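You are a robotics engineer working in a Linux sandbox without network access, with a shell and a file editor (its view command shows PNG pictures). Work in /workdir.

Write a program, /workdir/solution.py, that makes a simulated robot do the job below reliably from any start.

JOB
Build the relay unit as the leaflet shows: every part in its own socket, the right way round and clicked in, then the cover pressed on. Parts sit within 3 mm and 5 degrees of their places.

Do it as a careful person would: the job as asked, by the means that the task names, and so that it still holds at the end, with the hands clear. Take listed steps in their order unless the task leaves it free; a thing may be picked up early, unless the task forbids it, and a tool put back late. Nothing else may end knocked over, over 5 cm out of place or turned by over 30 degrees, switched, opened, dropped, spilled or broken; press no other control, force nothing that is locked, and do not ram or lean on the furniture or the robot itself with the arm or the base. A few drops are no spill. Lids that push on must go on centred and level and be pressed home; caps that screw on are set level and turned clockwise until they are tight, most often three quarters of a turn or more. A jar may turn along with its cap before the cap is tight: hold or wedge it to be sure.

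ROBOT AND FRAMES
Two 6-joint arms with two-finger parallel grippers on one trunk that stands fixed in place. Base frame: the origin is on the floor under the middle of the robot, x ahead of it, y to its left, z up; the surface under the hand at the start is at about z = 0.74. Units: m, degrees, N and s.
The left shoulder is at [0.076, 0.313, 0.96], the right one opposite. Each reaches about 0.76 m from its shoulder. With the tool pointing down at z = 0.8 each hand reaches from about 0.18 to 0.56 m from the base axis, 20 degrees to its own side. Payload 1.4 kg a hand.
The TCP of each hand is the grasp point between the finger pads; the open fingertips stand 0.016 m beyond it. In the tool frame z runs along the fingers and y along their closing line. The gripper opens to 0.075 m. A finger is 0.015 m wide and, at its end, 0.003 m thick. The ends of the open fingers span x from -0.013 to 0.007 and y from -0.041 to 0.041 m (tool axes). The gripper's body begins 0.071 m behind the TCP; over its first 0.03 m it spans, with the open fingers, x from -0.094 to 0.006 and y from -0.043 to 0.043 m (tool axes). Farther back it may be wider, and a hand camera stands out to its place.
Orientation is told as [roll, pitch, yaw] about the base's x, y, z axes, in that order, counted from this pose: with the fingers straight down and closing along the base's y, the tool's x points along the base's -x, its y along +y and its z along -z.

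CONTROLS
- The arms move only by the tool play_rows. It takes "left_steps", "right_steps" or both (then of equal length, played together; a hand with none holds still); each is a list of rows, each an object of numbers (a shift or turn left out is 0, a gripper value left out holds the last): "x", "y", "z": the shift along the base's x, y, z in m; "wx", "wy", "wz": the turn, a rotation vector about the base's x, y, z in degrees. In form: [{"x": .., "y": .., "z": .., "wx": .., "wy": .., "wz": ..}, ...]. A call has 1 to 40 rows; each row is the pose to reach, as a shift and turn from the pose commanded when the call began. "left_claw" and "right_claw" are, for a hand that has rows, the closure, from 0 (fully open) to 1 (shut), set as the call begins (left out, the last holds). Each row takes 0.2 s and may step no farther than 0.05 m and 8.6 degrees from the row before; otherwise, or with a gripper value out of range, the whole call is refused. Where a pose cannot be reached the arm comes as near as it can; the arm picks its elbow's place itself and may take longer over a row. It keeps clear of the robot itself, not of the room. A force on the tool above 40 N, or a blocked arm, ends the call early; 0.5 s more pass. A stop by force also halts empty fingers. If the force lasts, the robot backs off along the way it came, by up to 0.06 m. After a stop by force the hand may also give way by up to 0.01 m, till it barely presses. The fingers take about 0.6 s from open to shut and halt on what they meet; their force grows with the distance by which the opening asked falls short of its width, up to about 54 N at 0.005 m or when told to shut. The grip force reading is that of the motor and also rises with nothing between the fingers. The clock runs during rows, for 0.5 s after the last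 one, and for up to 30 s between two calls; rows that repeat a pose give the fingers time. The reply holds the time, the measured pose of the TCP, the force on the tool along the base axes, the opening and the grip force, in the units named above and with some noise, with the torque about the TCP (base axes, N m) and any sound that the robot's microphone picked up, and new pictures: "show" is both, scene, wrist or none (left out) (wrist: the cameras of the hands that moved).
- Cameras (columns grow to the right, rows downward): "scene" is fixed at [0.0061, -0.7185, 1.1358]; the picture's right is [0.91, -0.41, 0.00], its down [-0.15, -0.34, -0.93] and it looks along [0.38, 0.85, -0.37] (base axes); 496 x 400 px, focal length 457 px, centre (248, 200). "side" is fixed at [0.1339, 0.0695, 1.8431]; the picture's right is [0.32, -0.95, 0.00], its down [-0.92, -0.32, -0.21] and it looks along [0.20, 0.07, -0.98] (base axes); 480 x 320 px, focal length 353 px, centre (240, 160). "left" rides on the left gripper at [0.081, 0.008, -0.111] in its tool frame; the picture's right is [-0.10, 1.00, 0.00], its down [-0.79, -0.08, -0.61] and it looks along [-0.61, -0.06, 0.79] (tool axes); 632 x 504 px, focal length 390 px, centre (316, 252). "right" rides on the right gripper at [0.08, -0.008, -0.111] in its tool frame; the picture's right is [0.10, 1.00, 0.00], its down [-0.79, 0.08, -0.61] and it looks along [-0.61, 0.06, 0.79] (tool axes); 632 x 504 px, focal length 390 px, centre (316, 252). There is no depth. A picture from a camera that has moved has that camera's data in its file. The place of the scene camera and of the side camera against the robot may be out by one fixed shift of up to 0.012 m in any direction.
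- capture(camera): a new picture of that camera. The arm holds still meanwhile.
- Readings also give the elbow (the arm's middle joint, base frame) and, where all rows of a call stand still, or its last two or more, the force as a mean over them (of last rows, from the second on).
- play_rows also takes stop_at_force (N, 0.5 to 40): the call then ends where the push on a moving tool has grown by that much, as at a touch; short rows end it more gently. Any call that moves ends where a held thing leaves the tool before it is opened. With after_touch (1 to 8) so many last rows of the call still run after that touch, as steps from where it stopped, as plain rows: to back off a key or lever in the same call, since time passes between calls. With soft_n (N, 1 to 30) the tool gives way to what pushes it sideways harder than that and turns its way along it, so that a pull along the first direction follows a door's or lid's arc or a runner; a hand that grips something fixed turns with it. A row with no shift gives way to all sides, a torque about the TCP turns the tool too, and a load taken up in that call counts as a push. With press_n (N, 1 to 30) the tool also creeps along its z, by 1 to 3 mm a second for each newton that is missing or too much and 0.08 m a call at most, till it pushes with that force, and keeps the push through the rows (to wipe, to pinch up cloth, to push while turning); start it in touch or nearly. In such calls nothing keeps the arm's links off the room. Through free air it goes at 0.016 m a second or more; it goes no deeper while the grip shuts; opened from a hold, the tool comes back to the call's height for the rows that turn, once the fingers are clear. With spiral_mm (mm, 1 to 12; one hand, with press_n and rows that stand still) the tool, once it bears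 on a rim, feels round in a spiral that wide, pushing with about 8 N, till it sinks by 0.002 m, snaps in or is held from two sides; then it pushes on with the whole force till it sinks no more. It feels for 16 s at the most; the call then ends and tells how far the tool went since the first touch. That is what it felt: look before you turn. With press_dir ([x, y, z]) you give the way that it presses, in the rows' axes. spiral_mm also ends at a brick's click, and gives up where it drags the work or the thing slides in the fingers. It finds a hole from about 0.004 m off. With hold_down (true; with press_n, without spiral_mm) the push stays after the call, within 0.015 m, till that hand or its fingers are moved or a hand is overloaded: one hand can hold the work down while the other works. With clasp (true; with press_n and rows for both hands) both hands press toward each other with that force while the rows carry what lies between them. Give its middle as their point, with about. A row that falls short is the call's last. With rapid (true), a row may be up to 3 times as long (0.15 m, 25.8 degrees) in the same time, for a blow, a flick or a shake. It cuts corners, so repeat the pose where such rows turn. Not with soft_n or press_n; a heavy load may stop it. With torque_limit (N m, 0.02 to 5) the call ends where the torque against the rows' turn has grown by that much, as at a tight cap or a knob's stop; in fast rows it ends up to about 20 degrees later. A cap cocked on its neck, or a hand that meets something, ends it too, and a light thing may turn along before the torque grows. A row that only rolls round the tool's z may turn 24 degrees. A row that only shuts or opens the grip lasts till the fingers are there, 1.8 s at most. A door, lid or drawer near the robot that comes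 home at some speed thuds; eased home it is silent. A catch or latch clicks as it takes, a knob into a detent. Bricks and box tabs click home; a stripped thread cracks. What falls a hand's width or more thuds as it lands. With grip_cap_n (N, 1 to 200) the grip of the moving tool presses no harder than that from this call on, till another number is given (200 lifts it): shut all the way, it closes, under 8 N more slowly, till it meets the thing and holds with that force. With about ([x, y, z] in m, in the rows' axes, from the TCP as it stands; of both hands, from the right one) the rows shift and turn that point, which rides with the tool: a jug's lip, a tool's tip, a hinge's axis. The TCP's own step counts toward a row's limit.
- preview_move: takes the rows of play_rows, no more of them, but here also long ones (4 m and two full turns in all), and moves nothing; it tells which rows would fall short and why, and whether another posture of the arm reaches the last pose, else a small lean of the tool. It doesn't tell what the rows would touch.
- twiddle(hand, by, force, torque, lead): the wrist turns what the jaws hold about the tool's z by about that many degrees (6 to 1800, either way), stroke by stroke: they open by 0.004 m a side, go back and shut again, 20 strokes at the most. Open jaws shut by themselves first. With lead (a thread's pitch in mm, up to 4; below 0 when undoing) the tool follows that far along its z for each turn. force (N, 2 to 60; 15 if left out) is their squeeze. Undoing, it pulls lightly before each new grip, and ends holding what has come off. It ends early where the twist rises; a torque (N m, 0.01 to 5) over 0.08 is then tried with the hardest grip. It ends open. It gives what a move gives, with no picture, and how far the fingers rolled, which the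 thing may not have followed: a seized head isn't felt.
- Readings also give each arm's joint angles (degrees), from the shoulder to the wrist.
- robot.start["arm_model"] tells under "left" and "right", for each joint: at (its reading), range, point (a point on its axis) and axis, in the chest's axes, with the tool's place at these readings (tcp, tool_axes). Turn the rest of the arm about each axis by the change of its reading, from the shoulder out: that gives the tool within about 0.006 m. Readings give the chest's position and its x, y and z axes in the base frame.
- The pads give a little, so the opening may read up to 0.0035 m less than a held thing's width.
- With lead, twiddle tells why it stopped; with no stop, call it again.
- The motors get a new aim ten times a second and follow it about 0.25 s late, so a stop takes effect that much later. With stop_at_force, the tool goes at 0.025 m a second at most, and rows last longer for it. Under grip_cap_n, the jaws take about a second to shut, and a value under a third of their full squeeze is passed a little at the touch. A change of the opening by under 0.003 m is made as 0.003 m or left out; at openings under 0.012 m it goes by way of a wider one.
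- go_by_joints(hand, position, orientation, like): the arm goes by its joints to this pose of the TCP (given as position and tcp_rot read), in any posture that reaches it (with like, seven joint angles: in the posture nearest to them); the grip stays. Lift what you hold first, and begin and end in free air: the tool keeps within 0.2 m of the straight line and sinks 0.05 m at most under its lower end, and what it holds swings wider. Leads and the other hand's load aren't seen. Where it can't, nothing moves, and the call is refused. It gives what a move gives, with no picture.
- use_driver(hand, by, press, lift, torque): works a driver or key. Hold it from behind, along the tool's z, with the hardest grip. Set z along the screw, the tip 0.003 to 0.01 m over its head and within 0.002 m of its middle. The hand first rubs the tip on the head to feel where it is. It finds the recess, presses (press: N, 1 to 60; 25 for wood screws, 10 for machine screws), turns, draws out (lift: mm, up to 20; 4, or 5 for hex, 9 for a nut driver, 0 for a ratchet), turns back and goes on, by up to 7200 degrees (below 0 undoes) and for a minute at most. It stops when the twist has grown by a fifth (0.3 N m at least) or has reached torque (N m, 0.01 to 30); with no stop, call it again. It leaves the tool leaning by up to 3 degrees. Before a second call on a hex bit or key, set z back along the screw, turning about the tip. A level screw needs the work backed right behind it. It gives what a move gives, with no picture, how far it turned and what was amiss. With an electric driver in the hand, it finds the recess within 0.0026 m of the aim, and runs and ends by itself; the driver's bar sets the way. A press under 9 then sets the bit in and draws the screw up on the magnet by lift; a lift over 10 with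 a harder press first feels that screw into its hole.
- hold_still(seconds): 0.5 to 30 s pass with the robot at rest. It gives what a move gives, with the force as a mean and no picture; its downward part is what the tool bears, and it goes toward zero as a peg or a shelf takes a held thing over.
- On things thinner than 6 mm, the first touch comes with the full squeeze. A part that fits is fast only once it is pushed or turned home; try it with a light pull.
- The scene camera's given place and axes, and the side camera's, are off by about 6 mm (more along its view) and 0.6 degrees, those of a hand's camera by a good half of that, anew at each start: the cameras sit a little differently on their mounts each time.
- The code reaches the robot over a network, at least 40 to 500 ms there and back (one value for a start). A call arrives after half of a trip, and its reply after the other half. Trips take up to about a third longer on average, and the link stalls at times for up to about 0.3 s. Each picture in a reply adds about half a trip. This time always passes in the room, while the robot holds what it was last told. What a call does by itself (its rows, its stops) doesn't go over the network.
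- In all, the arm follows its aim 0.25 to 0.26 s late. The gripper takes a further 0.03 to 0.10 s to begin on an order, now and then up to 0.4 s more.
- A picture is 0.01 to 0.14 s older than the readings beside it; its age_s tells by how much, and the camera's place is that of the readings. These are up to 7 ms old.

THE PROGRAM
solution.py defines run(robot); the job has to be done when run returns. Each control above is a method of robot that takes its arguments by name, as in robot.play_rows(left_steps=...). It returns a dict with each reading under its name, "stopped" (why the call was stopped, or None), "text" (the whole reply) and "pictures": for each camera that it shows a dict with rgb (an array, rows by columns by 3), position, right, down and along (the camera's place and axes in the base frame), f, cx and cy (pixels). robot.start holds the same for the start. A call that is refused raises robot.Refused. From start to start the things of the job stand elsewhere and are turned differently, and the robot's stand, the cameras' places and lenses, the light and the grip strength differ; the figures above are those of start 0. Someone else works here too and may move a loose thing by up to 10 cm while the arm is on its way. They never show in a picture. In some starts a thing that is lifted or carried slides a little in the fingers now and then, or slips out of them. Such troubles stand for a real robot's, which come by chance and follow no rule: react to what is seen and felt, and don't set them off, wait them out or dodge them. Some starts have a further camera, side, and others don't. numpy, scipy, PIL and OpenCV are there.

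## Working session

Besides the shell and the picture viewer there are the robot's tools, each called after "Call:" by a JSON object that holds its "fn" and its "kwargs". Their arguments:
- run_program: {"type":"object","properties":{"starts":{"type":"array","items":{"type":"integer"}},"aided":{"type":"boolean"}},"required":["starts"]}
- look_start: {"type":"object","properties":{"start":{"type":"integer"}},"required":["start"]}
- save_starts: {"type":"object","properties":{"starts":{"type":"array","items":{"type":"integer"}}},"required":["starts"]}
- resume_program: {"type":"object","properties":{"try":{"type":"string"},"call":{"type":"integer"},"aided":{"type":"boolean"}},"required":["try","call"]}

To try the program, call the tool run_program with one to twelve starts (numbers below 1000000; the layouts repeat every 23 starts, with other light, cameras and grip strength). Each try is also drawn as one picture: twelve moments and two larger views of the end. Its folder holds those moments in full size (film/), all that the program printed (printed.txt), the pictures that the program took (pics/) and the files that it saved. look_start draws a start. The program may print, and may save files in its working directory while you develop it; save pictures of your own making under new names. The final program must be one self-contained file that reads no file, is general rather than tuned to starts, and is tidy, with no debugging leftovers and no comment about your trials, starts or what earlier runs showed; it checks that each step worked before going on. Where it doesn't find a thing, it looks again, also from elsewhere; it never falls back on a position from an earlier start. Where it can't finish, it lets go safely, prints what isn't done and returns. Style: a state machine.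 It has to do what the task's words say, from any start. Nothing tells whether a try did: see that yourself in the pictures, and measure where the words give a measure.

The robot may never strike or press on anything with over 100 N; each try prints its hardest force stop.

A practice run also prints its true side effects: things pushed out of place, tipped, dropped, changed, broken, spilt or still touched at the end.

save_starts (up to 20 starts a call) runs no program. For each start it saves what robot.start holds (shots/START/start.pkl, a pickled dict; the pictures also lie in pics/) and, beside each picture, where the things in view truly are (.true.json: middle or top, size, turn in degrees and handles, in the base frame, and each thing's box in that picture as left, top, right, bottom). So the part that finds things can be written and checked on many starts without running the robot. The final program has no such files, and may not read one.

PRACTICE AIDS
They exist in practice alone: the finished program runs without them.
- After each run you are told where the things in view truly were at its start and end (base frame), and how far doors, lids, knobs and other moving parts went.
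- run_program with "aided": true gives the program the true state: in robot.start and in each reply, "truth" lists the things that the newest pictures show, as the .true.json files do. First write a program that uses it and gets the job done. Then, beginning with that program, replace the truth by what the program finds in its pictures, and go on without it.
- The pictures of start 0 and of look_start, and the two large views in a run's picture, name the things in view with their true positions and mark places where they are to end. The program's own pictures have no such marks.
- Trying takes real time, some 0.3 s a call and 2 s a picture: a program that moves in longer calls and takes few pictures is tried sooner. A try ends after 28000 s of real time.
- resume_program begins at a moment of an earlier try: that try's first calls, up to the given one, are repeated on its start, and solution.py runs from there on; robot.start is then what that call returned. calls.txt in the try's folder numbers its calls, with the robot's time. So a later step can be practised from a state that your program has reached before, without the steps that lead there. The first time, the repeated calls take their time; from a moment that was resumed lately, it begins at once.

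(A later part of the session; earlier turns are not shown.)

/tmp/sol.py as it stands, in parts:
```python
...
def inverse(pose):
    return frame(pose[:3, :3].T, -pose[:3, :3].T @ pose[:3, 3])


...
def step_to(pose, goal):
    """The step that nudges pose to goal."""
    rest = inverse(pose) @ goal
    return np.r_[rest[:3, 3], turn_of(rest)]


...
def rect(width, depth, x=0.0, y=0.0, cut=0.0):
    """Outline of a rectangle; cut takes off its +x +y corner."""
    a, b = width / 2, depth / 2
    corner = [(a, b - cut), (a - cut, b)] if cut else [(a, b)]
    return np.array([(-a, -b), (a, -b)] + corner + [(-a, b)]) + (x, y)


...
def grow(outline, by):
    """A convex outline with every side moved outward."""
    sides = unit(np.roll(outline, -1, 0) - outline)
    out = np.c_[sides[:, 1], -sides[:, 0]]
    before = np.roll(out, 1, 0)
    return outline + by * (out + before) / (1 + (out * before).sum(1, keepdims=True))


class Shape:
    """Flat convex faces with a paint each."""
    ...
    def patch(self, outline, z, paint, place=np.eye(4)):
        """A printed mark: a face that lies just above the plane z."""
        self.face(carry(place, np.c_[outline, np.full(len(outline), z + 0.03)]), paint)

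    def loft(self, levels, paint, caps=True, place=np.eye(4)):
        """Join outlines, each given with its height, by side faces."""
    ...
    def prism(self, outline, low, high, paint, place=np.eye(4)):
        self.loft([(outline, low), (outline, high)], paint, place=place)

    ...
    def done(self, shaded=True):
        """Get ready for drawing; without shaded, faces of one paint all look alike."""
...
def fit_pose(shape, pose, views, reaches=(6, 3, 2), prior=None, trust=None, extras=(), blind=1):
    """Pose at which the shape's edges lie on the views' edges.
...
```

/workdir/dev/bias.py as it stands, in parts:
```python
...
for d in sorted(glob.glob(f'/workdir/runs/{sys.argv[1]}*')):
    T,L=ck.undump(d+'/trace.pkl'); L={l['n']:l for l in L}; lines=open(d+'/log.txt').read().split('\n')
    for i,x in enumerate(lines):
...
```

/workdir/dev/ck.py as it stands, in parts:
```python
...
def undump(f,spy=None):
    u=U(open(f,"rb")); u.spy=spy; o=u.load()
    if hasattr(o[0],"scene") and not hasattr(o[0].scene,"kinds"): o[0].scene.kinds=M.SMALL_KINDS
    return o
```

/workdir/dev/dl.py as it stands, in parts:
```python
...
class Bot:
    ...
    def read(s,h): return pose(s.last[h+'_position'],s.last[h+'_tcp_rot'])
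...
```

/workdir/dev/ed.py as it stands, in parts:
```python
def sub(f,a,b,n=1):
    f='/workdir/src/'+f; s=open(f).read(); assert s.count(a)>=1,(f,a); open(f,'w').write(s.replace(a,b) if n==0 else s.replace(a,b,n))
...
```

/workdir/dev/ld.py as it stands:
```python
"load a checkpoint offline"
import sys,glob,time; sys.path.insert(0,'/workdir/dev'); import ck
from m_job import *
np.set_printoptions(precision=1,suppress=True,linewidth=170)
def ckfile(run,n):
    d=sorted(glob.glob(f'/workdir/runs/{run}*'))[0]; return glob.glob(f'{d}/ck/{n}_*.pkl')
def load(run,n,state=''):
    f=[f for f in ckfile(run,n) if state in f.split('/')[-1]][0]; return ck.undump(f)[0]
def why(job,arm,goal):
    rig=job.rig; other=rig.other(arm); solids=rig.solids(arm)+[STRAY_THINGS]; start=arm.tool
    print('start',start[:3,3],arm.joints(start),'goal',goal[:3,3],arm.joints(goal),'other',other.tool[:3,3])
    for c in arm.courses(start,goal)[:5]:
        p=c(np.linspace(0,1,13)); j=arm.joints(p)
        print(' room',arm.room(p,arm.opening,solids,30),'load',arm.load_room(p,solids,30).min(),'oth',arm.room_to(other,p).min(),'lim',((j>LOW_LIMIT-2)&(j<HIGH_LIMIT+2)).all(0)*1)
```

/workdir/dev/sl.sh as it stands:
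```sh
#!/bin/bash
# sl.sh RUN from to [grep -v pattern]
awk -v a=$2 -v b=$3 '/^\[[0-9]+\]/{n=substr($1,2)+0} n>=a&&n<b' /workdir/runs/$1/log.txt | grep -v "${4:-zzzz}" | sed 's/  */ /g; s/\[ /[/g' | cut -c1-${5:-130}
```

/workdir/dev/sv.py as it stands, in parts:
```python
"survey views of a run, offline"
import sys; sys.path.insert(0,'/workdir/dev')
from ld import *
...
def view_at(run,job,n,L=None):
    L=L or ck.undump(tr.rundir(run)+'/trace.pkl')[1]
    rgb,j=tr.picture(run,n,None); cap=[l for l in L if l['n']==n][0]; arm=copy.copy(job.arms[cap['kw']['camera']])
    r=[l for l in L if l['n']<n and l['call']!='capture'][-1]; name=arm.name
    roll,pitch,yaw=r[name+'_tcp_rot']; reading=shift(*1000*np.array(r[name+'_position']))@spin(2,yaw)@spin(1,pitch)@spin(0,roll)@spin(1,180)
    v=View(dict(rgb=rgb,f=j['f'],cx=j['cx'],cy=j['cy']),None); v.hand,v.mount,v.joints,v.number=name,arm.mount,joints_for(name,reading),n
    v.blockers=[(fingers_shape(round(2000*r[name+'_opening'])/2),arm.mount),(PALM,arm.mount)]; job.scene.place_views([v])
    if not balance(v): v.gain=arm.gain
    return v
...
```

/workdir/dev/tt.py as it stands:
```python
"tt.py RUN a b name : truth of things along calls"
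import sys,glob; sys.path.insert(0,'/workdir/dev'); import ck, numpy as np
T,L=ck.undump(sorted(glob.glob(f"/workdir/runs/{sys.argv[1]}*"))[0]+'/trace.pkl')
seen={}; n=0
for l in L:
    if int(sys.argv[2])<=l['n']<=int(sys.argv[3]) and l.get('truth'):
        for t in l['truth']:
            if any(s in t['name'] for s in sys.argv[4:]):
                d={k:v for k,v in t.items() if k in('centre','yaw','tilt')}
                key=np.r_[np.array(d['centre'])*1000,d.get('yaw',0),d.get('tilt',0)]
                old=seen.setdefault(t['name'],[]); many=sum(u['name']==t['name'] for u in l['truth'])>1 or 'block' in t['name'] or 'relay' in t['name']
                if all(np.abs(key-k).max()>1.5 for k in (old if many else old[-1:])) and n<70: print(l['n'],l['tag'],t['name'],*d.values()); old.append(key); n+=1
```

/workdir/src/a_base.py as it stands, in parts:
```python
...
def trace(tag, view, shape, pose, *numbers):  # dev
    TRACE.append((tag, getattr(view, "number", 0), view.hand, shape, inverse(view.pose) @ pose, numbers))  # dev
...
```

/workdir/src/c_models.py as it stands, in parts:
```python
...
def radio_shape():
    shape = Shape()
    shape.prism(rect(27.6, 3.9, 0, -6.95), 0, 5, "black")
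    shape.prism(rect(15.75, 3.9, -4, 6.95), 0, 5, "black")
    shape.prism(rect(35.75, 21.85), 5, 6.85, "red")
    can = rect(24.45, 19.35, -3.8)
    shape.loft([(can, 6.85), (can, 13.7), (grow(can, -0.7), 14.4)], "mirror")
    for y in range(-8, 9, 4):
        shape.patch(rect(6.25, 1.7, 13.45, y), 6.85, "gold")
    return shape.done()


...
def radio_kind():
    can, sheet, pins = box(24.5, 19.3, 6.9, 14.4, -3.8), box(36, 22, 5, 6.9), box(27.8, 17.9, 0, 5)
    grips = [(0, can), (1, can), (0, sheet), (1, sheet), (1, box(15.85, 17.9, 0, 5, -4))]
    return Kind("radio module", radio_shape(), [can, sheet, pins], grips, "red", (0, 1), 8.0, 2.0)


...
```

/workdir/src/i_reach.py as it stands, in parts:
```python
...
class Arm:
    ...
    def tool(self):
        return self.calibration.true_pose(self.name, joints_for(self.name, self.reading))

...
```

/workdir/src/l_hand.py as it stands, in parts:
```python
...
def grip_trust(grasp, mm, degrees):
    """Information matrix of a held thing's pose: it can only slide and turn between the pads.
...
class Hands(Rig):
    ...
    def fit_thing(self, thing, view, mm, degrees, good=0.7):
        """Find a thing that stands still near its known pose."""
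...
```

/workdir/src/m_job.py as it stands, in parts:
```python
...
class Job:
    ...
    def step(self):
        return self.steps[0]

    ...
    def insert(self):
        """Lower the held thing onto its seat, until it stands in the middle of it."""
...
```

```bash
cd /workdir; cat src/d_fit.py
```

```text
from c_models import *

# ----------------------------------------------------------------------------- pictures and pose fitting


class View:
    """A picture with its camera's pose, and the things that stand in the way as (shape, pose) in the camera's frame."""

    def __init__(self, picture, pose):
        self.rgb = picture["rgb"]
        self.smooth = cv2.GaussianBlur(self.rgb.astype(np.float32), (0, 0), 0.6)
        self.focal = picture["f"]
        self.centre = np.array([picture["cx"], picture["cy"]]) - 0.5
        self.size = np.array(self.rgb.shape[1::-1])
        self.pose = pose
        self.blockers = []
        self.gain = np.ones(3)
        self.smaller = {}

    def shrunk(self, times):
        """The same view with so many times fewer rows and columns."""
        if times == 1:
            return self
        if times not in self.smaller:
            width, height = self.size // times
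            rgb = cv2.resize(self.rgb[:height * times, :width * times], (width, height), interpolation=cv2.INTER_AREA)
            cx, cy = (self.centre + 0.5) / times
            self.smaller[times] = View({"rgb": rgb, "f": self.focal / times, "cx": cx, "cy": cy}, None)
        small = self.smaller[times]
        small.pose, small.blockers, small.gain = self.pose, self.blockers, self.gain
        return small

    def flatten(self, local):
        return local[..., :2] / np.maximum(local[..., 2:], 1.0) * self.focal + self.centre

    def project(self, points):
        return self.flatten(carry(inverse(self.pose), points))

    def rays(self, pixels):
        flat = (np.asarray(pixels, float) - self.centre) / self.focal
        return np.concatenate([flat, np.ones(flat.shape[:-1] + (1,))], -1) @ self.pose[:3, :3].T

    def ground(self, pixels, height):
        """Where the rays of these pixels meet a level plane."""
        rays = self.rays(pixels)
        return self.pose[:3, 3] + rays * (height - self.pose[2, 3]) / np.minimum(rays[..., 2:], -1e-3)

    def free(self):
        """Mask of the pixels that no blocker covers."""
        small = self.shrunk(4)
        mask = cv2.erode((small.draw(self.blockers, (0, 0, *small.size), 1) < 0).astype(np.uint8), None)
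        return cv2.resize(mask, self.size.tolist(), interpolation=cv2.INTER_NEAREST)

    def window(self, shape, local, margin):
        """Left, top, right and bottom of the part of the picture round a shape, or None."""
        points = carry(local, shape.points)
        pixels = self.flatten(points[points[:, 2] > 20])
        if len(pixels) == 0:
            return None
        low = np.maximum(np.floor(pixels.min(0) - margin), 0).astype(int)
        high = np.minimum(np.ceil(pixels.max(0) + margin), self.size).astype(int)
        return (*low, *high) if (high - low > 8).all() else None

    def draw(self, things, window, fine):
        """Number of the nearest face at each of fine x fine points a pixel (-1: none), for (shape, pose) pairs."""
        left, top, right, bottom = window
        width, height = (right - left) * fine, (bottom - top) * fine
        faces, nearness = np.full((height, width), -1, np.int16), np.zeros((height, width), np.float32)
        columns, rows = np.arange(width, dtype=np.float32), np.arange(height, dtype=np.float32)
        middle, focal = (self.centre - (left, top) + 0.5) * fine - 0.5, self.focal * fine
        first = 0
        for shape, local in things:
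            corners, normals = carry(local, shape.corners), shape.normals @ local[:3, :3].T
            offsets = (corners[:, 0] * normals).sum(1)
            flat = corners[..., :2] / np.maximum(corners[..., 2:], 1.0) * focal + middle
            low = np.maximum(np.ceil(flat.min(1)), 0).astype(int)
            high = np.minimum(np.floor(flat.max(1)) + 1, (width, height)).astype(int)
            shown = np.nonzero((offsets < -1e-6) & (corners[..., 2].min(1) > 10) & (high > low).all(1))[0]
            flat, planes = flat[shown], normals[shown] / offsets[shown, None] / (focal, focal, 1)
            planes[:, 2] -= planes[:, :2] @ middle
            sides = np.roll(flat, -1, 1) - flat
            slopes = sides[..., 0] / np.where(np.abs(sides[..., 1]) < 1e-6, 1, sides[..., 1])
            starts = flat[..., 0] - slopes * flat[..., 1]
            lefts = np.where(sides[..., 1] > 1e-6, starts, -1e12)
            rights = np.where(sides[..., 1] < -1e-6, starts, 1e12)
            for k, (i, (x0, y0), (x1, y1), (a, b, c)) in enumerate(
                    zip(shown.tolist(), low[shown].tolist(), high[shown].tolist(), planes.tolist())):
                x, y = columns[x0:x1], rows[y0:y1, None]
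                run = y * slopes[k]
                near = a * x + (b * y + c)
                seen = (x >= (run + lefts[k]).max(1, keepdims=True).astype(np.float32))
                seen &= x <= (run + rights[k]).min(1, keepdims=True).astype(np.float32)
                seen &= near > nearness[y0:y1, x0:x1]
                np.copyto(nearness[y0:y1, x0:x1], near, where=seen)
                np.copyto(faces[y0:y1, x0:x1], first + i, where=seen)
            first += len(shape.corners)
        return faces


def sample(image, x, y):
    return cv2.remap(image, x.astype(np.float32), y.astype(np.float32), cv2.INTER_LINEAR,
                     borderMode=cv2.BORDER_REPLICATE)


class Sketch:
    """A shape drawn into a view, and how well the picture's edges match its edges at each small offset."""

    HALF = 4
    TAPER = np.exp(-0.5 * (np.arange(-HALF, HALF + 1) / 3.0) ** 2).astype(np.float32)
    NOISE = 150.0
    FLOOR = 0.04

    def __init__(self, view, shape, pose, reach, learn, extras=()):
        self.view, self.shape, self.count = view, shape, 0
        back = inverse(view.pose)
        self.local = back @ pose
        self.window = view.window(shape, self.local, reach + 6)
        if self.window is None:
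            return
        left, top, right, bottom = self.window
        self.fine = 3 if (right - left) * (bottom - top) < 30000 else 2 if reach < 5 else 1
        self.things = [(shape, self.local)] + [(other, back @ place) for other, place in extras] + view.blockers
        self.faces = view.draw(self.things, self.window, self.fine)
        self.real = view.smooth[top:bottom, left:right]
        self.colour_in(learn)
        self.find_edges(reach)
        if self.count:
            self.match(reach)

    def colour_in(self, learn):
        """Colour each group of faces: by its paint or, with learn, as the picture shows it."""
        firsts = np.cumsum([0] + [len(shape.group_paint) for shape, _ in self.things])
        total, self.own = firsts[-1], firsts[1]
        self.group = np.concatenate([shape.group + first for (shape, _), first in zip(self.things, firsts)] + [[total]])
        self.paints = np.array([PAINT[paint] for shape, _ in self.things for paint in shape.group_paint], float)
        rise = np.concatenate([shape.group_normal @ (self.view.pose @ local)[2, :3] for shape, local in self.things])
        palette = self.paints * self.view.gain * (0.66 + 0.34 * np.clip(rise, -0.3, 1))[:, None]
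        self.labels = labels = self.group[self.faces[self.fine // 2::self.fine, self.fine // 2::self.fine]].astype(np.int16)
        self.pure = cv2.erode(labels, None) == cv2.dilate(labels, None)
        if learn:
            weights, flat = np.where(self.pure, 1.0, 0.05).ravel(), labels.ravel()
            sums = np.stack([np.bincount(flat, weights * self.real[..., c].ravel(), total + 1) for c in range(3)], 1)
            palette = (sums[:-1] + 0.1 * palette) / (np.bincount(flat, weights, total + 1)[:-1, None] + 0.1)
        self.palette = palette
        table = np.zeros((total + 1, 4), np.uint8)
        table[:-1] = np.c_[np.clip(palette, 0, 255), np.full(total, 255)]
        drawn = table[self.group].view(np.uint32)[:, 0][self.faces].view(np.uint8).reshape(*self.faces.shape, 4)
        drawn = cv2.resize(drawn, self.real.shape[1::-1], interpolation=cv2.INTER_AREA)
        self.drawn = cv2.GaussianBlur(drawn.astype(np.float32), (0, 0), 0.8)

    def find_edges(self, reach):
        """Pick points along the shape's visible edges."""
        shape, view = self.shape, self.view
        start, end = carry(self.local, shape.edge_from), carry(self.local, shape.edge_to)
        facing = ((shape.normals[shape.edge_face] @ self.local[:3, :3].T) * start).sum(1) < 0
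        along = view.flatten(end) - view.flatten(start)
        lengths = np.linalg.norm(along, axis=1) * (facing & (start[:, 2] > 10) & (end[:, 2] > 10))
        self.spacing = float(np.clip(lengths.sum() / 2500, 2.5, 9))
        counts = np.clip((lengths / self.spacing).astype(int), lengths > 3, 150)
        edge = np.repeat(np.arange(len(counts)), counts)
        index = np.arange(len(edge)) - np.repeat(np.cumsum(counts) - counts, counts)
        share = ((index + 1) / (counts[edge] + 1))[:, None]
        pixels = view.flatten(start[edge] + share * (end - start)[edge])
        normals = unit(along[edge])[:, ::-1] * (-1, 1)
        keep = ((pixels > 4) & (pixels < view.size - 5)).all(1)

        def face_at(offset):
            x, y = ((pixels + offset * normals - self.window[:2] + 0.5) * self.fine).astype(int).T
            return self.faces[np.clip(y, 0, self.faces.shape[0] - 1), np.clip(x, 0, self.faces.shape[1] - 1)]

        gap = 0.15 + 0.7 / self.fine
        inner, outer = face_at(-gap), face_at(gap)
        keep &= (inner == shape.edge_face[edge]) & (self.group[inner] != self.group[outer])
        blocker = len(self.group) - 1 - sum(len(other.corners) for other, _ in view.blockers)
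        keep &= face_at(-2.5) < blocker
        kept = np.nonzero(keep)[0]
        twins = shape.edge_name[edge] * 400 + np.where(
            (shape.edge_to - shape.edge_from)[edge] @ (1, 0.37, 0.11) > 0, index, counts[edge] - 1 - index)
        kept = kept[np.unique(twins[kept], return_index=True)[1]]
        self.edge, self.share, self.count = edge[kept], share[kept], len(kept)
        self.pixels, self.normals = pixels[kept], normals[kept]
        self.points = shape.edge_from[self.edge] + self.share * (shape.edge_to - shape.edge_from)[self.edge]

    def match(self, reach):
        """Compare the drawn and the real colour steps across each edge point, at offsets of half a pixel."""
        half, wide = self.HALF, int(2 * reach)
        self.offsets = np.arange(-wide, wide + 1) * 0.5

        def across(image, origin, steps, lateral):
            spots = (self.pixels - origin + lateral * self.normals[:, ::-1] * (1, -1))[:, None]
            spots = spots + self.normals[:, None] * (np.arange(-steps, steps + 1) * 0.5)[:, None]
            return sample(image, spots[..., 0], spots[..., 1])

        real = sum(across(self.view.smooth, 0, wide + half + 1, side) for side in (-0.7, 0.7)) / 2
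        drawn = across(self.drawn, self.window[:2], half + 1, 0)
        open_ends = 255.1 - drawn[:, [0, -1], 3]
        lean = (open_ends[:, 1] / open_ends.sum(1))[:, None, None]
        ground = (1 - lean) * real[:, :2 * wide + 1] + lean * real[:, -2 * wide - 1:]
        real_step, drawn_step = real[:, 2:] - real[:, :-2], drawn[:, 2:] - drawn[:, :-2]
        colour, cover = drawn_step[..., :3], drawn_step[..., 3] / 255
        windows = sliding_window_view(real_step, 2 * half + 1, axis=1)
        common = np.einsum("ndct,ntc->nd", windows, colour * self.TAPER[:, None])
        common -= (np.einsum("ndct,nt->ndc", windows, cover * self.TAPER) * ground).sum(2)
        real_power = sliding_window_view((real_step ** 2).sum(2), 2 * half + 1, axis=1) @ self.TAPER
        drawn_power = ((colour ** 2).sum(2) @ self.TAPER)[:, None] + (cover ** 2 @ self.TAPER)[:, None] * (ground ** 2).sum(2)
        drawn_power -= 2 * np.einsum("ndc,nc->nd", ground, np.einsum("ntc,nt->nc", colour, cover * self.TAPER))
        drawn_power = np.maximum(drawn_power, 0)
        balance = (4 * real_power * drawn_power / ((real_power + drawn_power) ** 2 + 1)) ** 0.15
        agreement = balance * common / np.sqrt((real_power + self.NOISE) * (drawn_power + self.NOISE))
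        self.likeness = np.exp(6 * (agreement - 1))
        self.strength = drawn_power[:, wide] / (drawn_power[:, wide] + 4 * self.NOISE)

    def slopes(self, pose):
        """Offsets of the edge points at another pose, and their derivatives by a step of that pose."""
        local = inverse(self.view.pose) @ pose
        points = carry(local, self.points)
        offsets = ((self.view.flatten(points) - self.pixels) * self.normals).sum(1)
        pull = np.c_[self.normals, -(self.normals * points[:, :2]).sum(1) / points[:, 2]]
        pull = (pull * self.view.focal / points[:, 2:]) @ local[:3, :3]
        return offsets, np.c_[pull, np.cross(self.points, pull)]

    def pulls(self, offsets, spread):
        """For each edge point: how far off the matching edge lies, and how surely there is one."""
        gaps = self.offsets - offsets[:, None]
        near = np.exp(-0.5 * (gaps / spread) ** 2)
        weights = self.likeness * near
        mass = weights.sum(1) + 1e-12
        return (weights * gaps).sum(1) / mass, mass / (mass + self.FLOOR * 5 * spread)


class Fit:
    """A fitted pose; info is its information matrix, quality the share of the expected edges that was found."""

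    def __init__(self, pose, info, quality, sketches):
        self.pose, self.info, self.quality, self.sketches = pose, info, quality, sketches
        self.count = sum(sketch.count for sketch in sketches)


def fit_pose(shape, pose, views, reaches=(6, 3, 2), prior=None, trust=None, extras=(), blind=1):
    """Pose at which the shape's edges lie on the views' edges.

    Each reach is one pass that looks so many pixels across the edges; the first blind passes use the paints' own
    colours. prior is the pose expected beforehand, trust its information matrix.
    """
    prior = pose if prior is None else prior
    trust = stiffness(30, 20) if trust is None else trust
    info, quality, sketches = np.zeros((6, 6)), 0.0, []
    for number, reach in enumerate(reaches):
        times = math.ceil(reach / 6)
        reach /= times
        sketches = [Sketch(view.shrunk(times), shape, pose, reach, number >= blind, extras) for view in views]
        sketches = [sketch for sketch in sketches if sketch.count >= 8]
        if not sketches:
            return Fit(pose, np.zeros((6, 6)), 0.0, [])
        for spread in np.geomspace(reach * 0.6, max(0.6, reach * 0.15), 9):
            info, push, found, wanted = np.zeros((6, 6)), np.zeros(6), 0.0, 1e-9
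            for sketch in sketches:
                offsets, slopes = sketch.slopes(pose)
                gaps, sure = sketch.pulls(offsets, spread)
                weights = sure ** 2 / (0.3 + spread ** 2)
                info += (slopes.T * weights) @ slopes
                push += slopes.T @ (weights * gaps) * (1 + 0.25 / spread ** 2)
                found += sure @ sketch.strength
                wanted += sketch.strength.sum()
            pose = nudge(pose, np.linalg.solve(info + trust, push + trust @ step_to(pose, prior)))
            quality = found / wanted
    return Fit(pose, info, quality, sketches)
```

```bash
cd /workdir; cat > /tmp/r.py <<'E'
import sys,re; sys.path.insert(0,'/workdir/dev')
from sv import *
import c_models as M
def shape(sheet=(35.75,21.85),can=(24.45,19.35),top=14.4,bev=0.7,cx=-3.8,st=6.85):
    s=Shape(); s.prism(rect(27.6,3.9,0,-6.95),0,5,"black"); s.prism(rect(15.75,3.9,-4,6.95),0,5,"black")
    s.prism(rect(*sheet),5,st,"red"); c=rect(*can,cx)
    s.loft([(c,st),(c,top-bev),(grow(c,-bev),top)],"mirror")
    for y in range(-8,9,4): s.patch(rect(6.25,1.7,13.45,y),st,"gold")
    return s.done()
cases=[]
for d in sorted(glob.glob('/workdir/runs/03[35]*')):
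    run=d.split('/')[-1]; L=ck.undump(d+'/trace.pkl')[1]; D={l['n']:l for l in L}
    for m in re.finditer(r'\[(\d+)\] \d+s push radio',open(d+'/log.txt').read()):
        n=int(m[1]); job=ck.undump(f'{d}/ck/{n}_push.pkl')[0]
        if not os.path.exists(d) : continue
        tr.rundir=lambda r,d=d: d
        v=view_at(run,job,n+2,L); t=[t for t in D[n+2]['truth'] if 'radio' in t['name']]
        if not t: continue
        arm=job.holder; job.rig.fit_thing(job.base,v,2,.5,.65); job.step.bias=np.zeros(3)
        cases.append((run,n,v,v.tool@inverse(arm.grasp.pose),job.seat,t[0]['centre'][2]*1000-773,arm.grasp))
def test(**kw):
    s=shape(**kw); out=[];qs=[]
    for run,n,v,p,seat,tz,g in cases:
        for i in range(3):
            f=fit_pose(s,p,[v],(4,2),p,grip_trust(g,2.0,1.0)); p=f.pose
        out.append(step_to(seat,p)[2]-tz); qs.append(f.quality)
    print(kw,np.array(out),'%.2f %.2f q %.3f'%(np.mean(out),np.std(out),np.mean(qs)))
print([(c[0][-2:],c[1],c[6].grip) for c in cases])
test()
test(sheet=(36,22))
test(sheet=(36,22),can=(25,20))
test(sheet=(36,22),can=(25,20),top=15)
test(sheet=(36,22),can=(24.45,19.35),top=15)
test(sheet=(36,22),can=(25,19.8),top=14.8,cx=-4)
test(sheet=(36,22),can=(25,19.8),top=14.8,cx=-4,bev=.3)
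test(sheet=(36,22),can=(25,19.8),top=14.8,cx=-4,bev=1.1)
E
sed -i '1i import os' /tmp/r.py; python /tmp/r.py
```

```text
[('t1', 842, np.int64(1)), ('10', 1232, np.int64(0)), ('11', 999, np.int64(0)), ('11', 1038, np.int64(0)), ('11', 1079, np.int64(1)), ('11', 1096, np.int64(1)), ('11', 1114, np.int64(1)), ('11', 1143, np.int64(1)), ('11', 1182, np.int64(0)), ('t4', 1021, np.int64(1)), ('t7', 1383, np.int64(0)), ('t8', 1162, np.int64(1))]
{} [0.3 0.9 2.2 3.2 4.5 4.3 4.2 3.4 1.4 2.1 1.9 1.2] 2.48 1.35 q 0.736
{'sheet': (36, 22)} [0.3 0.7 2.1 3.  4.  3.8 3.7 3.  1.3 2.1 1.7 1.1] 2.22 1.21 q 0.736
{'sheet': (36, 22), 'can': (25, 20)} [-1.   0.3  1.3  2.3  2.2  2.1  2.2  1.3  0.6  1.1  0.5  0.8] 1.15 0.95 q 0.731
{'sheet': (36, 22), 'can': (25, 20), 'top': 15} [-1.5 -0.5  0.7  1.7  1.3  1.1  1.2  0.4  0.   0.7  0.8 -0.3] 0.47 0.88 q 0.731
{'sheet': (36, 22), 'can': (24.45, 19.35), 'top': 15} [-0.6  0.2  1.2  2.2  3.1  2.9  2.9  2.1  0.9  1.7  1.3 -0. ] 1.50 1.17 q 0.736
{'sheet': (36, 22), 'can': (25, 19.8), 'top': 14.8, 'cx': -4} [-1.1 -0.2  0.9  1.9  2.4  2.1  2.1  1.2 -0.   1.1  1.   0. ] 0.95 1.04 q 0.733
{'sheet': (36, 22), 'can': (25, 19.8), 'top': 14.8, 'cx': -4, 'bev': 0.3} [-2.2 -0.7 -0.1  0.9  0.4  0.3  0.3 -0.5 -0.8  0.3  0.3 -0.7] -0.20 0.78 q 0.728
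{'sheet': (36, 22), 'can': (25, 19.8), 'top': 14.8, 'cx': -4, 'bev': 1.1} [-0.7  0.3  1.2  2.3  3.3  3.   3.3  2.   0.3  1.   1.   0.6] 1.47 1.24 q 0.716
```

```bash
cd /workdir; cd dev; cat > /tmp/e.py <<'E'
from ed import *
sub('c_models','''    shape.prism(rect(35.75, 21.85), 5, 6.85, "red")
    can = rect(24.45, 19.35, -3.8)
    shape.loft([(can, 6.85), (can, 13.7), (grow(can, -0.7), 14.4)], "mirror")''','''    shape.prism(rect(36, 22), 5, 6.85, "red")
    can = rect(25, 20, -3.9)
    shape.loft([(can, 6.85), (can, 14.4), (grow(can, -0.55), 14.95)], "mirror")''')
sub('c_models','box(24.5, 19.3, 6.9, 14.4, -3.8)','box(25, 20, 6.9, 15, -3.9)')
E
cat ed.py; PYTHONPATH=. python /tmp/e.py; cd ..; dev/sl.sh 035_start8 952 1058 'meet\|choose' 150 | cut -c1-150; python dev/tt.py 035_start8 952 1058 sink | head -20; python dev/tr.py 035_start8 954 957 976 982 986 987 z=330 m=50 c=3
```

```text
def sub(f,a,b,n=1):
    f='/workdir/src/'+f; s=open(f).read(); assert s.count(a)>=1,(f,a); open(f,'w').write(s.replace(a,b) if n==0 else s.replace(a,b,n))
def between(f,a,b,new):
    f='/workdir/src/'+f; s=open(f).read(); i=s.index(a); j=s.index(b,i) if b else len(s); open(f,'w').write(s[:i]+new+s[j:])
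[952] 1460s inspect heat sink
 first 7.56 0.71 [-0.9 -0.1 -0.4] [460. 182.7 758.7]
 review 135.14 0.45 [-0.1 1. -0. ]
 review 100.56 0.66 [-0.7 -0.7 0.1]
 review 1.46 0.77 [-0.1 -0.1 -1. ]
[965] 1481s pick heat sink
 plan left hand over 6.12 tilt 9.81 grasp 0.44 20.00 0.00
 thing heat sink 0.78 [-0.4 0.6 -0.9 0.5 -1.8 -0.6]
 thing heat sink 0.74 [1.2 -0. -1.2 0.7 -1.7 0.4]
 close in 14 [0.2 0.9 -1.3] 0.85 2.29
 thing heat sink 0.70 [-2.1 0.1 1.3 1. 1.6 0.7]
 close in 14 [-0.5 -2.1 -0. ] 2.16 2.04
 thing heat sink 0.71 [-1.4 -0.1 0.2 1.1 1.1 0.5]
 close in 14 [-0.7 -2.2 0.8] 2.25 1.80
 thing heat sink 0.74 [1.1 0.2 -0.3 0.8 -0.1 0.2]
 close in 14 [0. 0.6 -0.3] 0.57 1.06
 down [-0.5 0.4 4.4] 0.00
 down [-0.1 -0.5 4.7] 0.00
 gripped 19.20 of 20.00 off [0.9 -0.1 -3.1 0.1 0.5 -0. ]
[981] 1507s hold heat sink
 held 0.65 [-5.8 0.1 7.3 -0. 12.1 0. ]
 plan left hand over 4.20
[982] 1510s hand_over heat sink
 close in 22 [2.6 0.2 2.2] 3.43 2.85
 close in 22 [0.3 -2.6 1.3] 0.79 4.31
 close in 22 [1.1 2.5 -1.8] 1.15 1.03
 close in 0 [-1.2 -1.8 -1.3] 2.15 1.32
 close in 0 [-0.4 0.5 0.3] 0.68 0.27
 gripped 0.00 of 32.00 off [-0.7 -0.2 -0.3 -0.2 0.1 0.2]
TROUBLE 1003 hand_over the fingers did not close on the heat sink as they should
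[1003] 1536s recover heat sink
[1003] 1536s hold heat sink
 held 0.75 [0.1 -0.4 4.4 -0.2 -0.8 0.1]
 plan left hand over 4.39
[1004] 1539s hand_over heat sink
 close in 22 [0.9 1.1 -0.6] 0.77 0.71
 close in 0 [-1.2 -2.5 0.1] 1.02 1.30
 close in 0 [-0.2 0.1 -0.3] 0.36 0.23
 gripped 0.00 of 32.00 off [-0.1 0.4 -0.2 0.1 0.1 -0.2]
TROUBLE 1020 hand_over the fingers did not close on the heat sink as they should
[1020] 1557s recover heat sink
[1020] 1557s hold heat sink
 held 0.78 [-2.6 0.1 4. 0. 7. 0. ]
 plan left hand over 4.28
[1021] 1560s hand_over heat sink
 close in 22 [2.6 2.2 -1.2] 2.14 0.82
 close in 22 [1. -0.5 -2.1] 2.39 4.93
 close in 22 [-3.2 1.4 1.8] 3.96 0.28
 close in 22 [-0.8 -0. -0.2] 0.84 0.17
 close in 0 [0.1 1.5 0.8] 1.18 0.67
 close in 0 [-1. -0.5 0.6] 0.98 0.29
 gripped 30.70 of 32.00 off [-1. -0.4 0.8 -0.3 0. -0.1]
[1049] 1589s hold heat sink
 held 0.50 [-0.8 -1.5 -7.2 -1.9 0.8 4.3]
[1050] 1590s put_aside heat sink
[1055] 1595s inspect heat sink
[1057] 1599s search heat sink
952 release heat sink [0.472, 0.179, 0.755] 81.0 26
980 pick heat sink [0.472, 0.18, 0.756] 81.0 29
981 pick heat sink [0.47, 0.18, 0.769] 81.0 29
983 hand_over heat sink [0.339, 0.008, 0.926] -135.0 102
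1003 hand_over heat sink [0.342, 0.009, 0.926] -134.0 102
1006 hand_over heat sink [0.338, 0.008, 0.926] -132.0 104
1020 hand_over heat sink [0.342, 0.01, 0.928] -130.0 104
1023 hand_over heat sink [0.338, 0.008, 0.925] -110.0 107
1051 put_aside heat sink [0.293, -0.016, 0.824] -34.0 148
1052 put_aside heat sink [0.287, -0.002, 0.795] -32.0 148
1053 put_aside heat sink [0.289, 0.0, 0.755] -32.0 149
1054 put_aside heat sink [0.286, -0.006, 0.75] -31.0 180Traceback (most recent call last):
  File "/tmp/e.py", line 2, in <module>
    sub('c_models','''    shape.prism(rect(35.75, 21.85), 5, 6.85, "red")
    ~~~^^^^^^^^^^^^^^^^^^^^^^^^^^^^^^^^^^^^^^^^^^^^^^^^^^^^^^^^^^^^^^^^^^
        can = rect(24.45, 19.35, -3.8)
        ^^^^^^^^^^^^^^^^^^^^^^^^^^^^^^
        shape.loft([(can, 6.85), (can, 13.7), (grow(can, -0.7), 14.4)], "mirror")''','''    shape.prism(rect(36, 22), 5, 6.85, "red")
        ^^^^^^^^^^^^^^^^^^^^^^^^^^^^^^^^^^^^^^^^^^^^^^^^^^^^^^^^^^^^^^^^^^^^^^^^^^^^^^^^^^^^^^^^^^^^^^^^^^^^^^^^^^^^^^^^^^^^^^^^^^^^^
        can = rect(25, 20, -3.9)
        ^^^^^^^^^^^^^^^^^^^^^^^^
        shape.loft([(can, 6.85), (can, 14.4), (grow(can, -0.55), 14.95)], "mirror")''')
        ^^^^^^^^^^^^^^^^^^^^^^^^^^^^^^^^^^^^^^^^^^^^^^^^^^^^^^^^^^^^^^^^^^^^^^^^^^^^^^^
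  File "/workdir/dev/ed.py", line 2, in sub
    f='/workdir/src/'+f; s=open(f).read(); assert s.count(a)>=1,(f,a); open(f,'w').write(s.replace(a,b) if n==0 else s.replace(a,b,n))
                           ~~~~^^^
FileNotFoundError: [Errno 2] No such file or directory: '/workdir/src/c_models'
```

View /workdir/view/a.png

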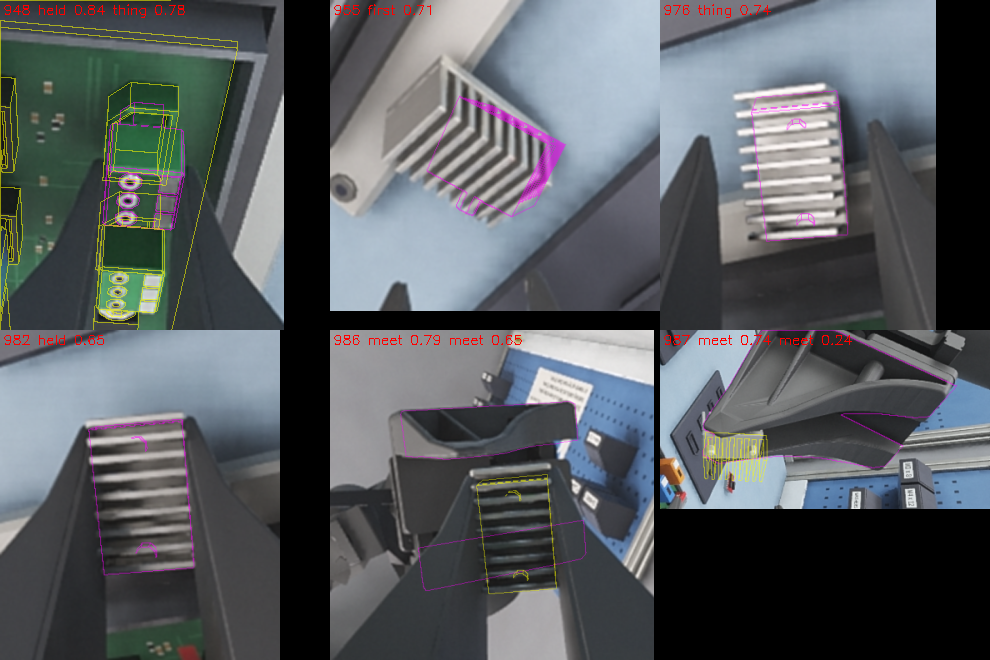

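```bash
cd /workdir; sed -i "s/sub('c_models'/sub('c_models.py'/" /tmp/e.py; cd dev; PYTHONPATH=. python /tmp/e.py; cd ..; cat > /tmp/m.py <<'E'
import glob,re,numpy as np
for d in sorted(glob.glob('/workdir/runs/035*')):
    lines=open(d+'/log.txt').read().split('\n'); i=0
    heads=[i for i,x in enumerate(lines) if x.startswith('[')]
    for a,b in zip(heads,heads[1:]):
        blk=lines[a:b]
        if ' hand_over ' in blk[0]:
            ms=[x.split() for x in blk if x.strip().startswith('meet')]
            th=[(int(m[3]),float(m[4])) for m in ms[3::4]]; ow=[(int(m[3]),float(m[4])) for m in ms[2::4]]
            cl=[x for x in blk if 'close in 0' in x]; miss=[float(x.split(']')[1].split()[0]) for x in cl]
            g=[x for x in blk if 'gripped' in x]; g=float(g[0].split()[1])-float(g[0].split()[3]) if g else None
            if min(q for c,q in th)<0.5 or max(miss,default=0)>3 or g is None or abs(g+1)>0.9: print(d[-2:],blk[0],th,miss,g and round(g,1),'|',lines[b+1].strip()[:50] if b+1<len(lines) else '')
        if ' inspect ' in blk[0]:
            r=[x.split() for x in blk if x.strip().startswith(('first','review'))]
            if r and (float(r[-1][1])<200 or float(r[-1][2])<0.75): print('   ',d[-2:],blk[0],[(x[1],x[2]) for x in r],lines[b].split()[2])
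E
python /tmp/m.py | cut -c1-260
```

```text
11 [613] 770s hand_over green fuse [(56, 0.94), (60, 0.92), (49, 0.92), (51, 0.93), (52, 0.62), (50, 0.68), (49, 0.63), (53, 0.65), (53, 0.71), (35, 0.61)] [5.6, 0.49, 0.74, 4.8, 2.23, 4.56] -0.8 | held 0.67 [-0.5 -0.   1.2  0.  -0.  -0. ]
t6 [568] 652s hand_over blue fuse [(58, 0.64), (62, 0.79), (66, 0.83), (68, 0.82), (65, 0.84), (93, 0.58), (93, 0.49), (75, 0.81), (98, 0.53), (110, 0.72), (84, 0.88)] [6.97, 10.09, 8.23, 8.59, 5.57, 2.02] 4.3 | [607] 698s hold blue fuse
t8 [832] 1334s hand_over terminal block [(187, 0.66), (205, 0.88), (210, 0.87), (232, 0.88), (223, 0.84)] [1.51, 0.1] -15.7 | [852] 1355s hold terminal block
    t8 [952] 1460s inspect heat sink [('7.56', '0.71'), ('135.14', '0.45'), ('100.56', '0.66'), ('1.46', '0.77')] pick
t8 [982] 1510s hand_over heat sink [(657, 0.24), (664, 0.23), (703, 0.28), (640, 0.28), (696, 0.25), (678, 0.27)] [2.15, 0.68] -32.0 | [1003] 1536s hold heat sink
t8 [1004] 1539s hand_over heat sink [(555, 0.24), (586, 0.27), (638, 0.29), (623, 0.3)] [1.02, 0.36] -32.0 | [1020] 1557s hold heat sink
t8 [1021] 1560s hand_over heat sink [(615, 0.32), (685, 0.23), (605, 0.26), (454, 0.29), (488, 0.27), (522, 0.28), (316, 0.3)] [1.18, 0.98] -1.3 | held 0.50 [-0.8 -1.5 -7.2 -1.9  0.8  4.3]
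    t9 [85] 176s inspect orange relay [('161.21', '0.90'), ('341.53', '0.26'), ('121.29', '0.67'), ('289.72', '0.40')] choose
```

```bash
cd /workdir; cat src/g_parts.py
```

```text
from f_bench import *

# ----------------------------------------------------------------------------- recognising the small parts

EDGE_WORTH = 60.0
# For paints without a colour: least and most brightness, play in tint (fixed and by brightness), weight.
NEUTRAL = {"black": (0, 78, 14, 0.0, 0.6), "white": (115, 300, 4, 0.11, 0.5), "metal": (50, 300, 4, 0.2, 0.3),
           "fin": (70, 300, 4, 0.16, 0.4), "shade": (0, 170, 6, 0.16, 0.4)}


def soft(x):
    return 0.5 + 0.5 * np.tanh(x / 2)


def grey_and_tint(rgb):
    """Brightness and the two components of colour."""
    red, green, blue = np.moveaxis(np.asarray(rgb, np.float32), -1, 0)
    return (red + green + blue) / 3, (2 * red - green - blue) * 0.408, (green - blue) * 0.707


def likeness(rgb, paint):
    """How much colours look like a paint in some light, from 0 to 1."""
    grey, u, v = grey_and_tint(rgb)
    if paint in NEUTRAL:
        low, high, play, share, _ = NEUTRAL[paint]
        tint = (u * u + v * v) / (play + share * grey) ** 2
        return soft((grey - low + 20) / 10) * soft((high - grey) / 10) * np.exp(-0.5 * tint)
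    level, a, b = grey_and_tint(PAINT[paint])
    size = math.hypot(a, b)
    along, across = (u * a + v * b) / size, (v * a - u * b) / size
    if paint == "orange":
        across = across - np.clip(across, 0, 0.55 * soft((grey - 150) / 8) * np.abs(along))
    return np.exp(-0.5 * (across / (4 + 0.17 * np.abs(along))) ** 2) * soft((along - 8 - 0.3 * grey * size / level) / 4)


def expected_paints(view, things, window):
    """Number in PAINT of the paint that known things show at each pixel: -1 for none, -2 behind a blocker."""
    back, names = inverse(view.pose), list(PAINT)
    table = [names.index(paint) for shape, _ in things for paint in shape.paints]
    table += [-2] * sum(len(shape.paints) for shape, _ in view.blockers) + [-1]
    return np.array(table)[view.draw([(shape, back @ pose) for shape, pose in things] + view.blockers, window, 1)]


def widen(mask, by):
    return cv2.dilate(mask.astype(np.uint8), np.ones((2 * by + 1, 2 * by + 1), np.uint8)) > 0


class Evidence:
    """For each pixel round a spot of a view: how much more it looks like a paint than like the known things there."""

    def __init__(self, view, middle, radius, things):
        distance = np.linalg.norm(middle - view.pose[:3, 3])
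        self.view = view = view.shrunk(max(1, round(view.focal * radius / distance / 30)))
        self.area = (view.focal / max(carry(inverse(view.pose), middle)[2], 30.0)) ** 2
        self.spot, reach = view.project(middle), 1.7 * radius * math.sqrt(self.area) + 3
        low, high = np.clip([self.spot - reach, self.spot + reach], 0, view.size).astype(int)
        self.window, self.maps = (*low, *high), {}
        self.valid = (high - low > reach).all()
        if not self.valid:
            return
        self.rgb = view.smooth[low[1]:high[1], low[0]:high[0]] / view.gain.astype(np.float32)
        paints = expected_paints(view, things, self.window)
        self.free = ~widen(paints == -2, 1)
        rows, columns = np.indices(paints.shape)
        outside = np.hypot(columns + low[0] - self.spot[0], rows + low[1] - self.spot[1]) > 0.62 * reach
        self.usual = np.zeros(paints.shape, np.float32)
        self.shown = (self.free & ~outside).sum() / (math.pi * (0.62 * reach) ** 2)
        self.odd = ((paints == -1) & outside & (self.rgb[..., 2] < 1.1 * self.rgb[..., 0])).sum() / outside.sum()
        for paint in np.unique(paints[self.free]):
            own = (paints == paint) & self.free
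            samples, near = self.rgb[own & outside], widen(own, 2)
            if len(samples) < 5:
                samples = np.array([MAT if paint < 0 else list(PAINT.values())[paint]], np.float32)
            self.usual[near] = np.maximum(self.usual[near], self.alike(self.rgb[near], samples[::len(samples) // 24 + 1] + 1))

    @staticmethod
    def alike(colours, samples):
        """How well colours pass for the samples, in the same light or in a shadow."""
        dots, powers = colours @ samples.T, (samples ** 2).sum(1)
        scale = np.clip(dots / powers, 0.6, 1.08)
        gaps = (colours ** 2).sum(1, keepdims=True) - 2 * scale * dots + scale ** 2 * powers
        return np.minimum(1, 3 * (np.exp(-0.5 * gaps / 6 ** 2) * np.minimum(scale, 1) ** 3).mean(1))

    def of(self, paint):
        if paint == "mirror":
            return np.maximum(np.maximum(self.of("metal"), self.of("red") - 0.7), -0.5 * self.free)
        if paint not in self.maps:
            weight = NEUTRAL[paint][-1] if paint in NEUTRAL else 0.6
            self.maps[paint] = (np.log((weight * likeness(self.rgb, paint) + 0.03) / (self.usual + 0.03)) - 0.4) * self.free
        return self.maps[paint]

    def layers(self, shape, pose, fine):
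        """The shape's paints, and for each the share of every pixel that it covers."""
        paints = list(dict.fromkeys(shape.paints))
        faces = self.view.draw([(shape, inverse(self.view.pose) @ pose)], self.window, fine)
        table = np.eye(len(paints) + 1, len(paints), dtype=np.float32)[[paints.index(p) for p in shape.paints] + [-1]]
        return paints, cv2.resize(table[faces], self.free.shape[::-1], interpolation=cv2.INTER_AREA)

    def score(self, shape, pose):
        """Evidence for a shape at a pose, in square mm."""
        paints, layers = self.layers(shape, pose, 2)
        return sum((self.of(paint) * layers[..., i]).sum() for i, paint in enumerate(paints)) / self.area

    def slide(self, shape, pose):
        """The best score over level shifts of a shape, and the pose that has it."""
        paints, layers = self.layers(shape, pose, 1)
        left, top, width, height = cv2.boundingRect((layers.sum(2) > 0).astype(np.uint8))
        if width == 0:
            return -1e9, pose
        field = np.dstack([self.of(paint) for paint in paints]).astype(np.float32)
        scores = cv2.matchTemplate(field, layers[top:top + height, left:left + width], cv2.TM_CCORR)
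        _, score, _, spot = cv2.minMaxLoc(scores)
        middle = carry(pose, shape.middle)
        moved = self.view.ground(self.view.project(middle) + spot - (left, top), middle[2])
        return score / self.area, shift(*moved - middle) @ pose


def distinct(tried, count, degrees):
    """The best few of some (score, pose) pairs that differ in their turn."""
    kept = []
    for score, pose in sorted(tried, key=lambda pair: -pair[0]):
        if len(kept) < count and all(apart(pose, other)[1] > degrees for _, other in kept):
            kept.append((score, pose))
    return kept


def lying_poses(kind, evidence, floor, closely):
    """The likeliest ways in which a part lies at the evidence's spot; closely, it may also lean on something."""
    shape = kind.shape

    def attempt(rot):
        middle = evidence.view.ground(evidence.spot, floor - ((shape.points - shape.middle) @ rot[2]).min())
        return evidence.slide(shape, frame(rot, middle - rot @ shape.middle))

    def climb(best, axes, degrees):
        steps = [spin(axis, sign * degrees)[:3, :3] for axis in axes for sign in (-1, 1)]
        return max([best] + [attempt(step @ best[1][:3, :3]) for step in steps], key=lambda pair: pair[0])

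    turns = [(spin(2, yaw) @ face)[:3, :3] for number, face in enumerate(RESTING[:6 if len(kind.twins) == 1 else 4])
             for yaw in range(0, 360 // (len(kind.twins) if number < 2 else 1), 20)]
    flat = [climb(pair, [2], 7) for pair in distinct(map(attempt, turns), 12 if closely else 3, 25)]
    if not closely:
        return [pose for _, pose in flat]
    leaning = [max([attempt(pose[:3, :3] @ spin(axis, angle)[:3, :3]) for axis in range(3) if abs(pose[2, axis]) < 0.5
                    for angle in (-35, -18, 18, 35)], key=lambda pair: pair[0]) for _, pose in flat]
    leaning = [climb(climb(pair, range(3), 9), range(3), 5) for pair in distinct(leaning, 6, 20)]
    return [pose for _, pose in distinct(flat, 6, 20) + distinct(leaning, 5, 20)]


def about_middle(kind, pose, mm, degrees):
    """Covariance of a pose whose middle and turn are known to these deviations along and about the base's axes."""
    level = step_map(shift(*-carry(pose, kind.shape.middle)) @ pose)
    return level @ np.linalg.inv(stiffness(mm, degrees)) @ level.T


class Guess:
    """One way of explaining a part: its kind, its pose with covariance, and its evidence from the views so far."""

    def __init__(self, kind, pose, doubt):
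        self.kind, self.pose, self.doubt = kind, pose, doubt
        self.score, self.latest, self.quality = 0.0, 0.0, 0.0

    def same(self, other):
        return self.kind is other.kind and any(apart(self.pose @ twin, other.pose)[1] < 15 for twin in self.kind.twins)

    def follow(self, view, evidence, error, slide):
        """Take in a view whose camera is known to error mm."""
        shape = self.kind.shape
        doubt = self.doubt + about_middle(self.kind, self.pose, error, 0.4 * error)
        starts = [self.pose, evidence.slide(shape, self.pose)[1]] if slide else [self.pose]
        starts = starts[:1] if apart(starts[0], starts[-1])[0] < 1.5 else starts
        fits = [fit_pose(shape, start, [view], (6, 3, 2), self.pose, np.linalg.inv(doubt)) for start in starts]
        scores = [evidence.score(shape, fit.pose) + EDGE_WORTH * self.kind.radius * (fit.quality - 0.7) for fit in fits]
        fit = fits[int(np.argmax(scores))]
        self.pose, self.quality, self.latest = fit.pose, fit.quality, max(scores)
        self.score += self.latest
        self.doubt = np.linalg.inv(np.linalg.inv(doubt) + fit.info / 4)
        return self
```

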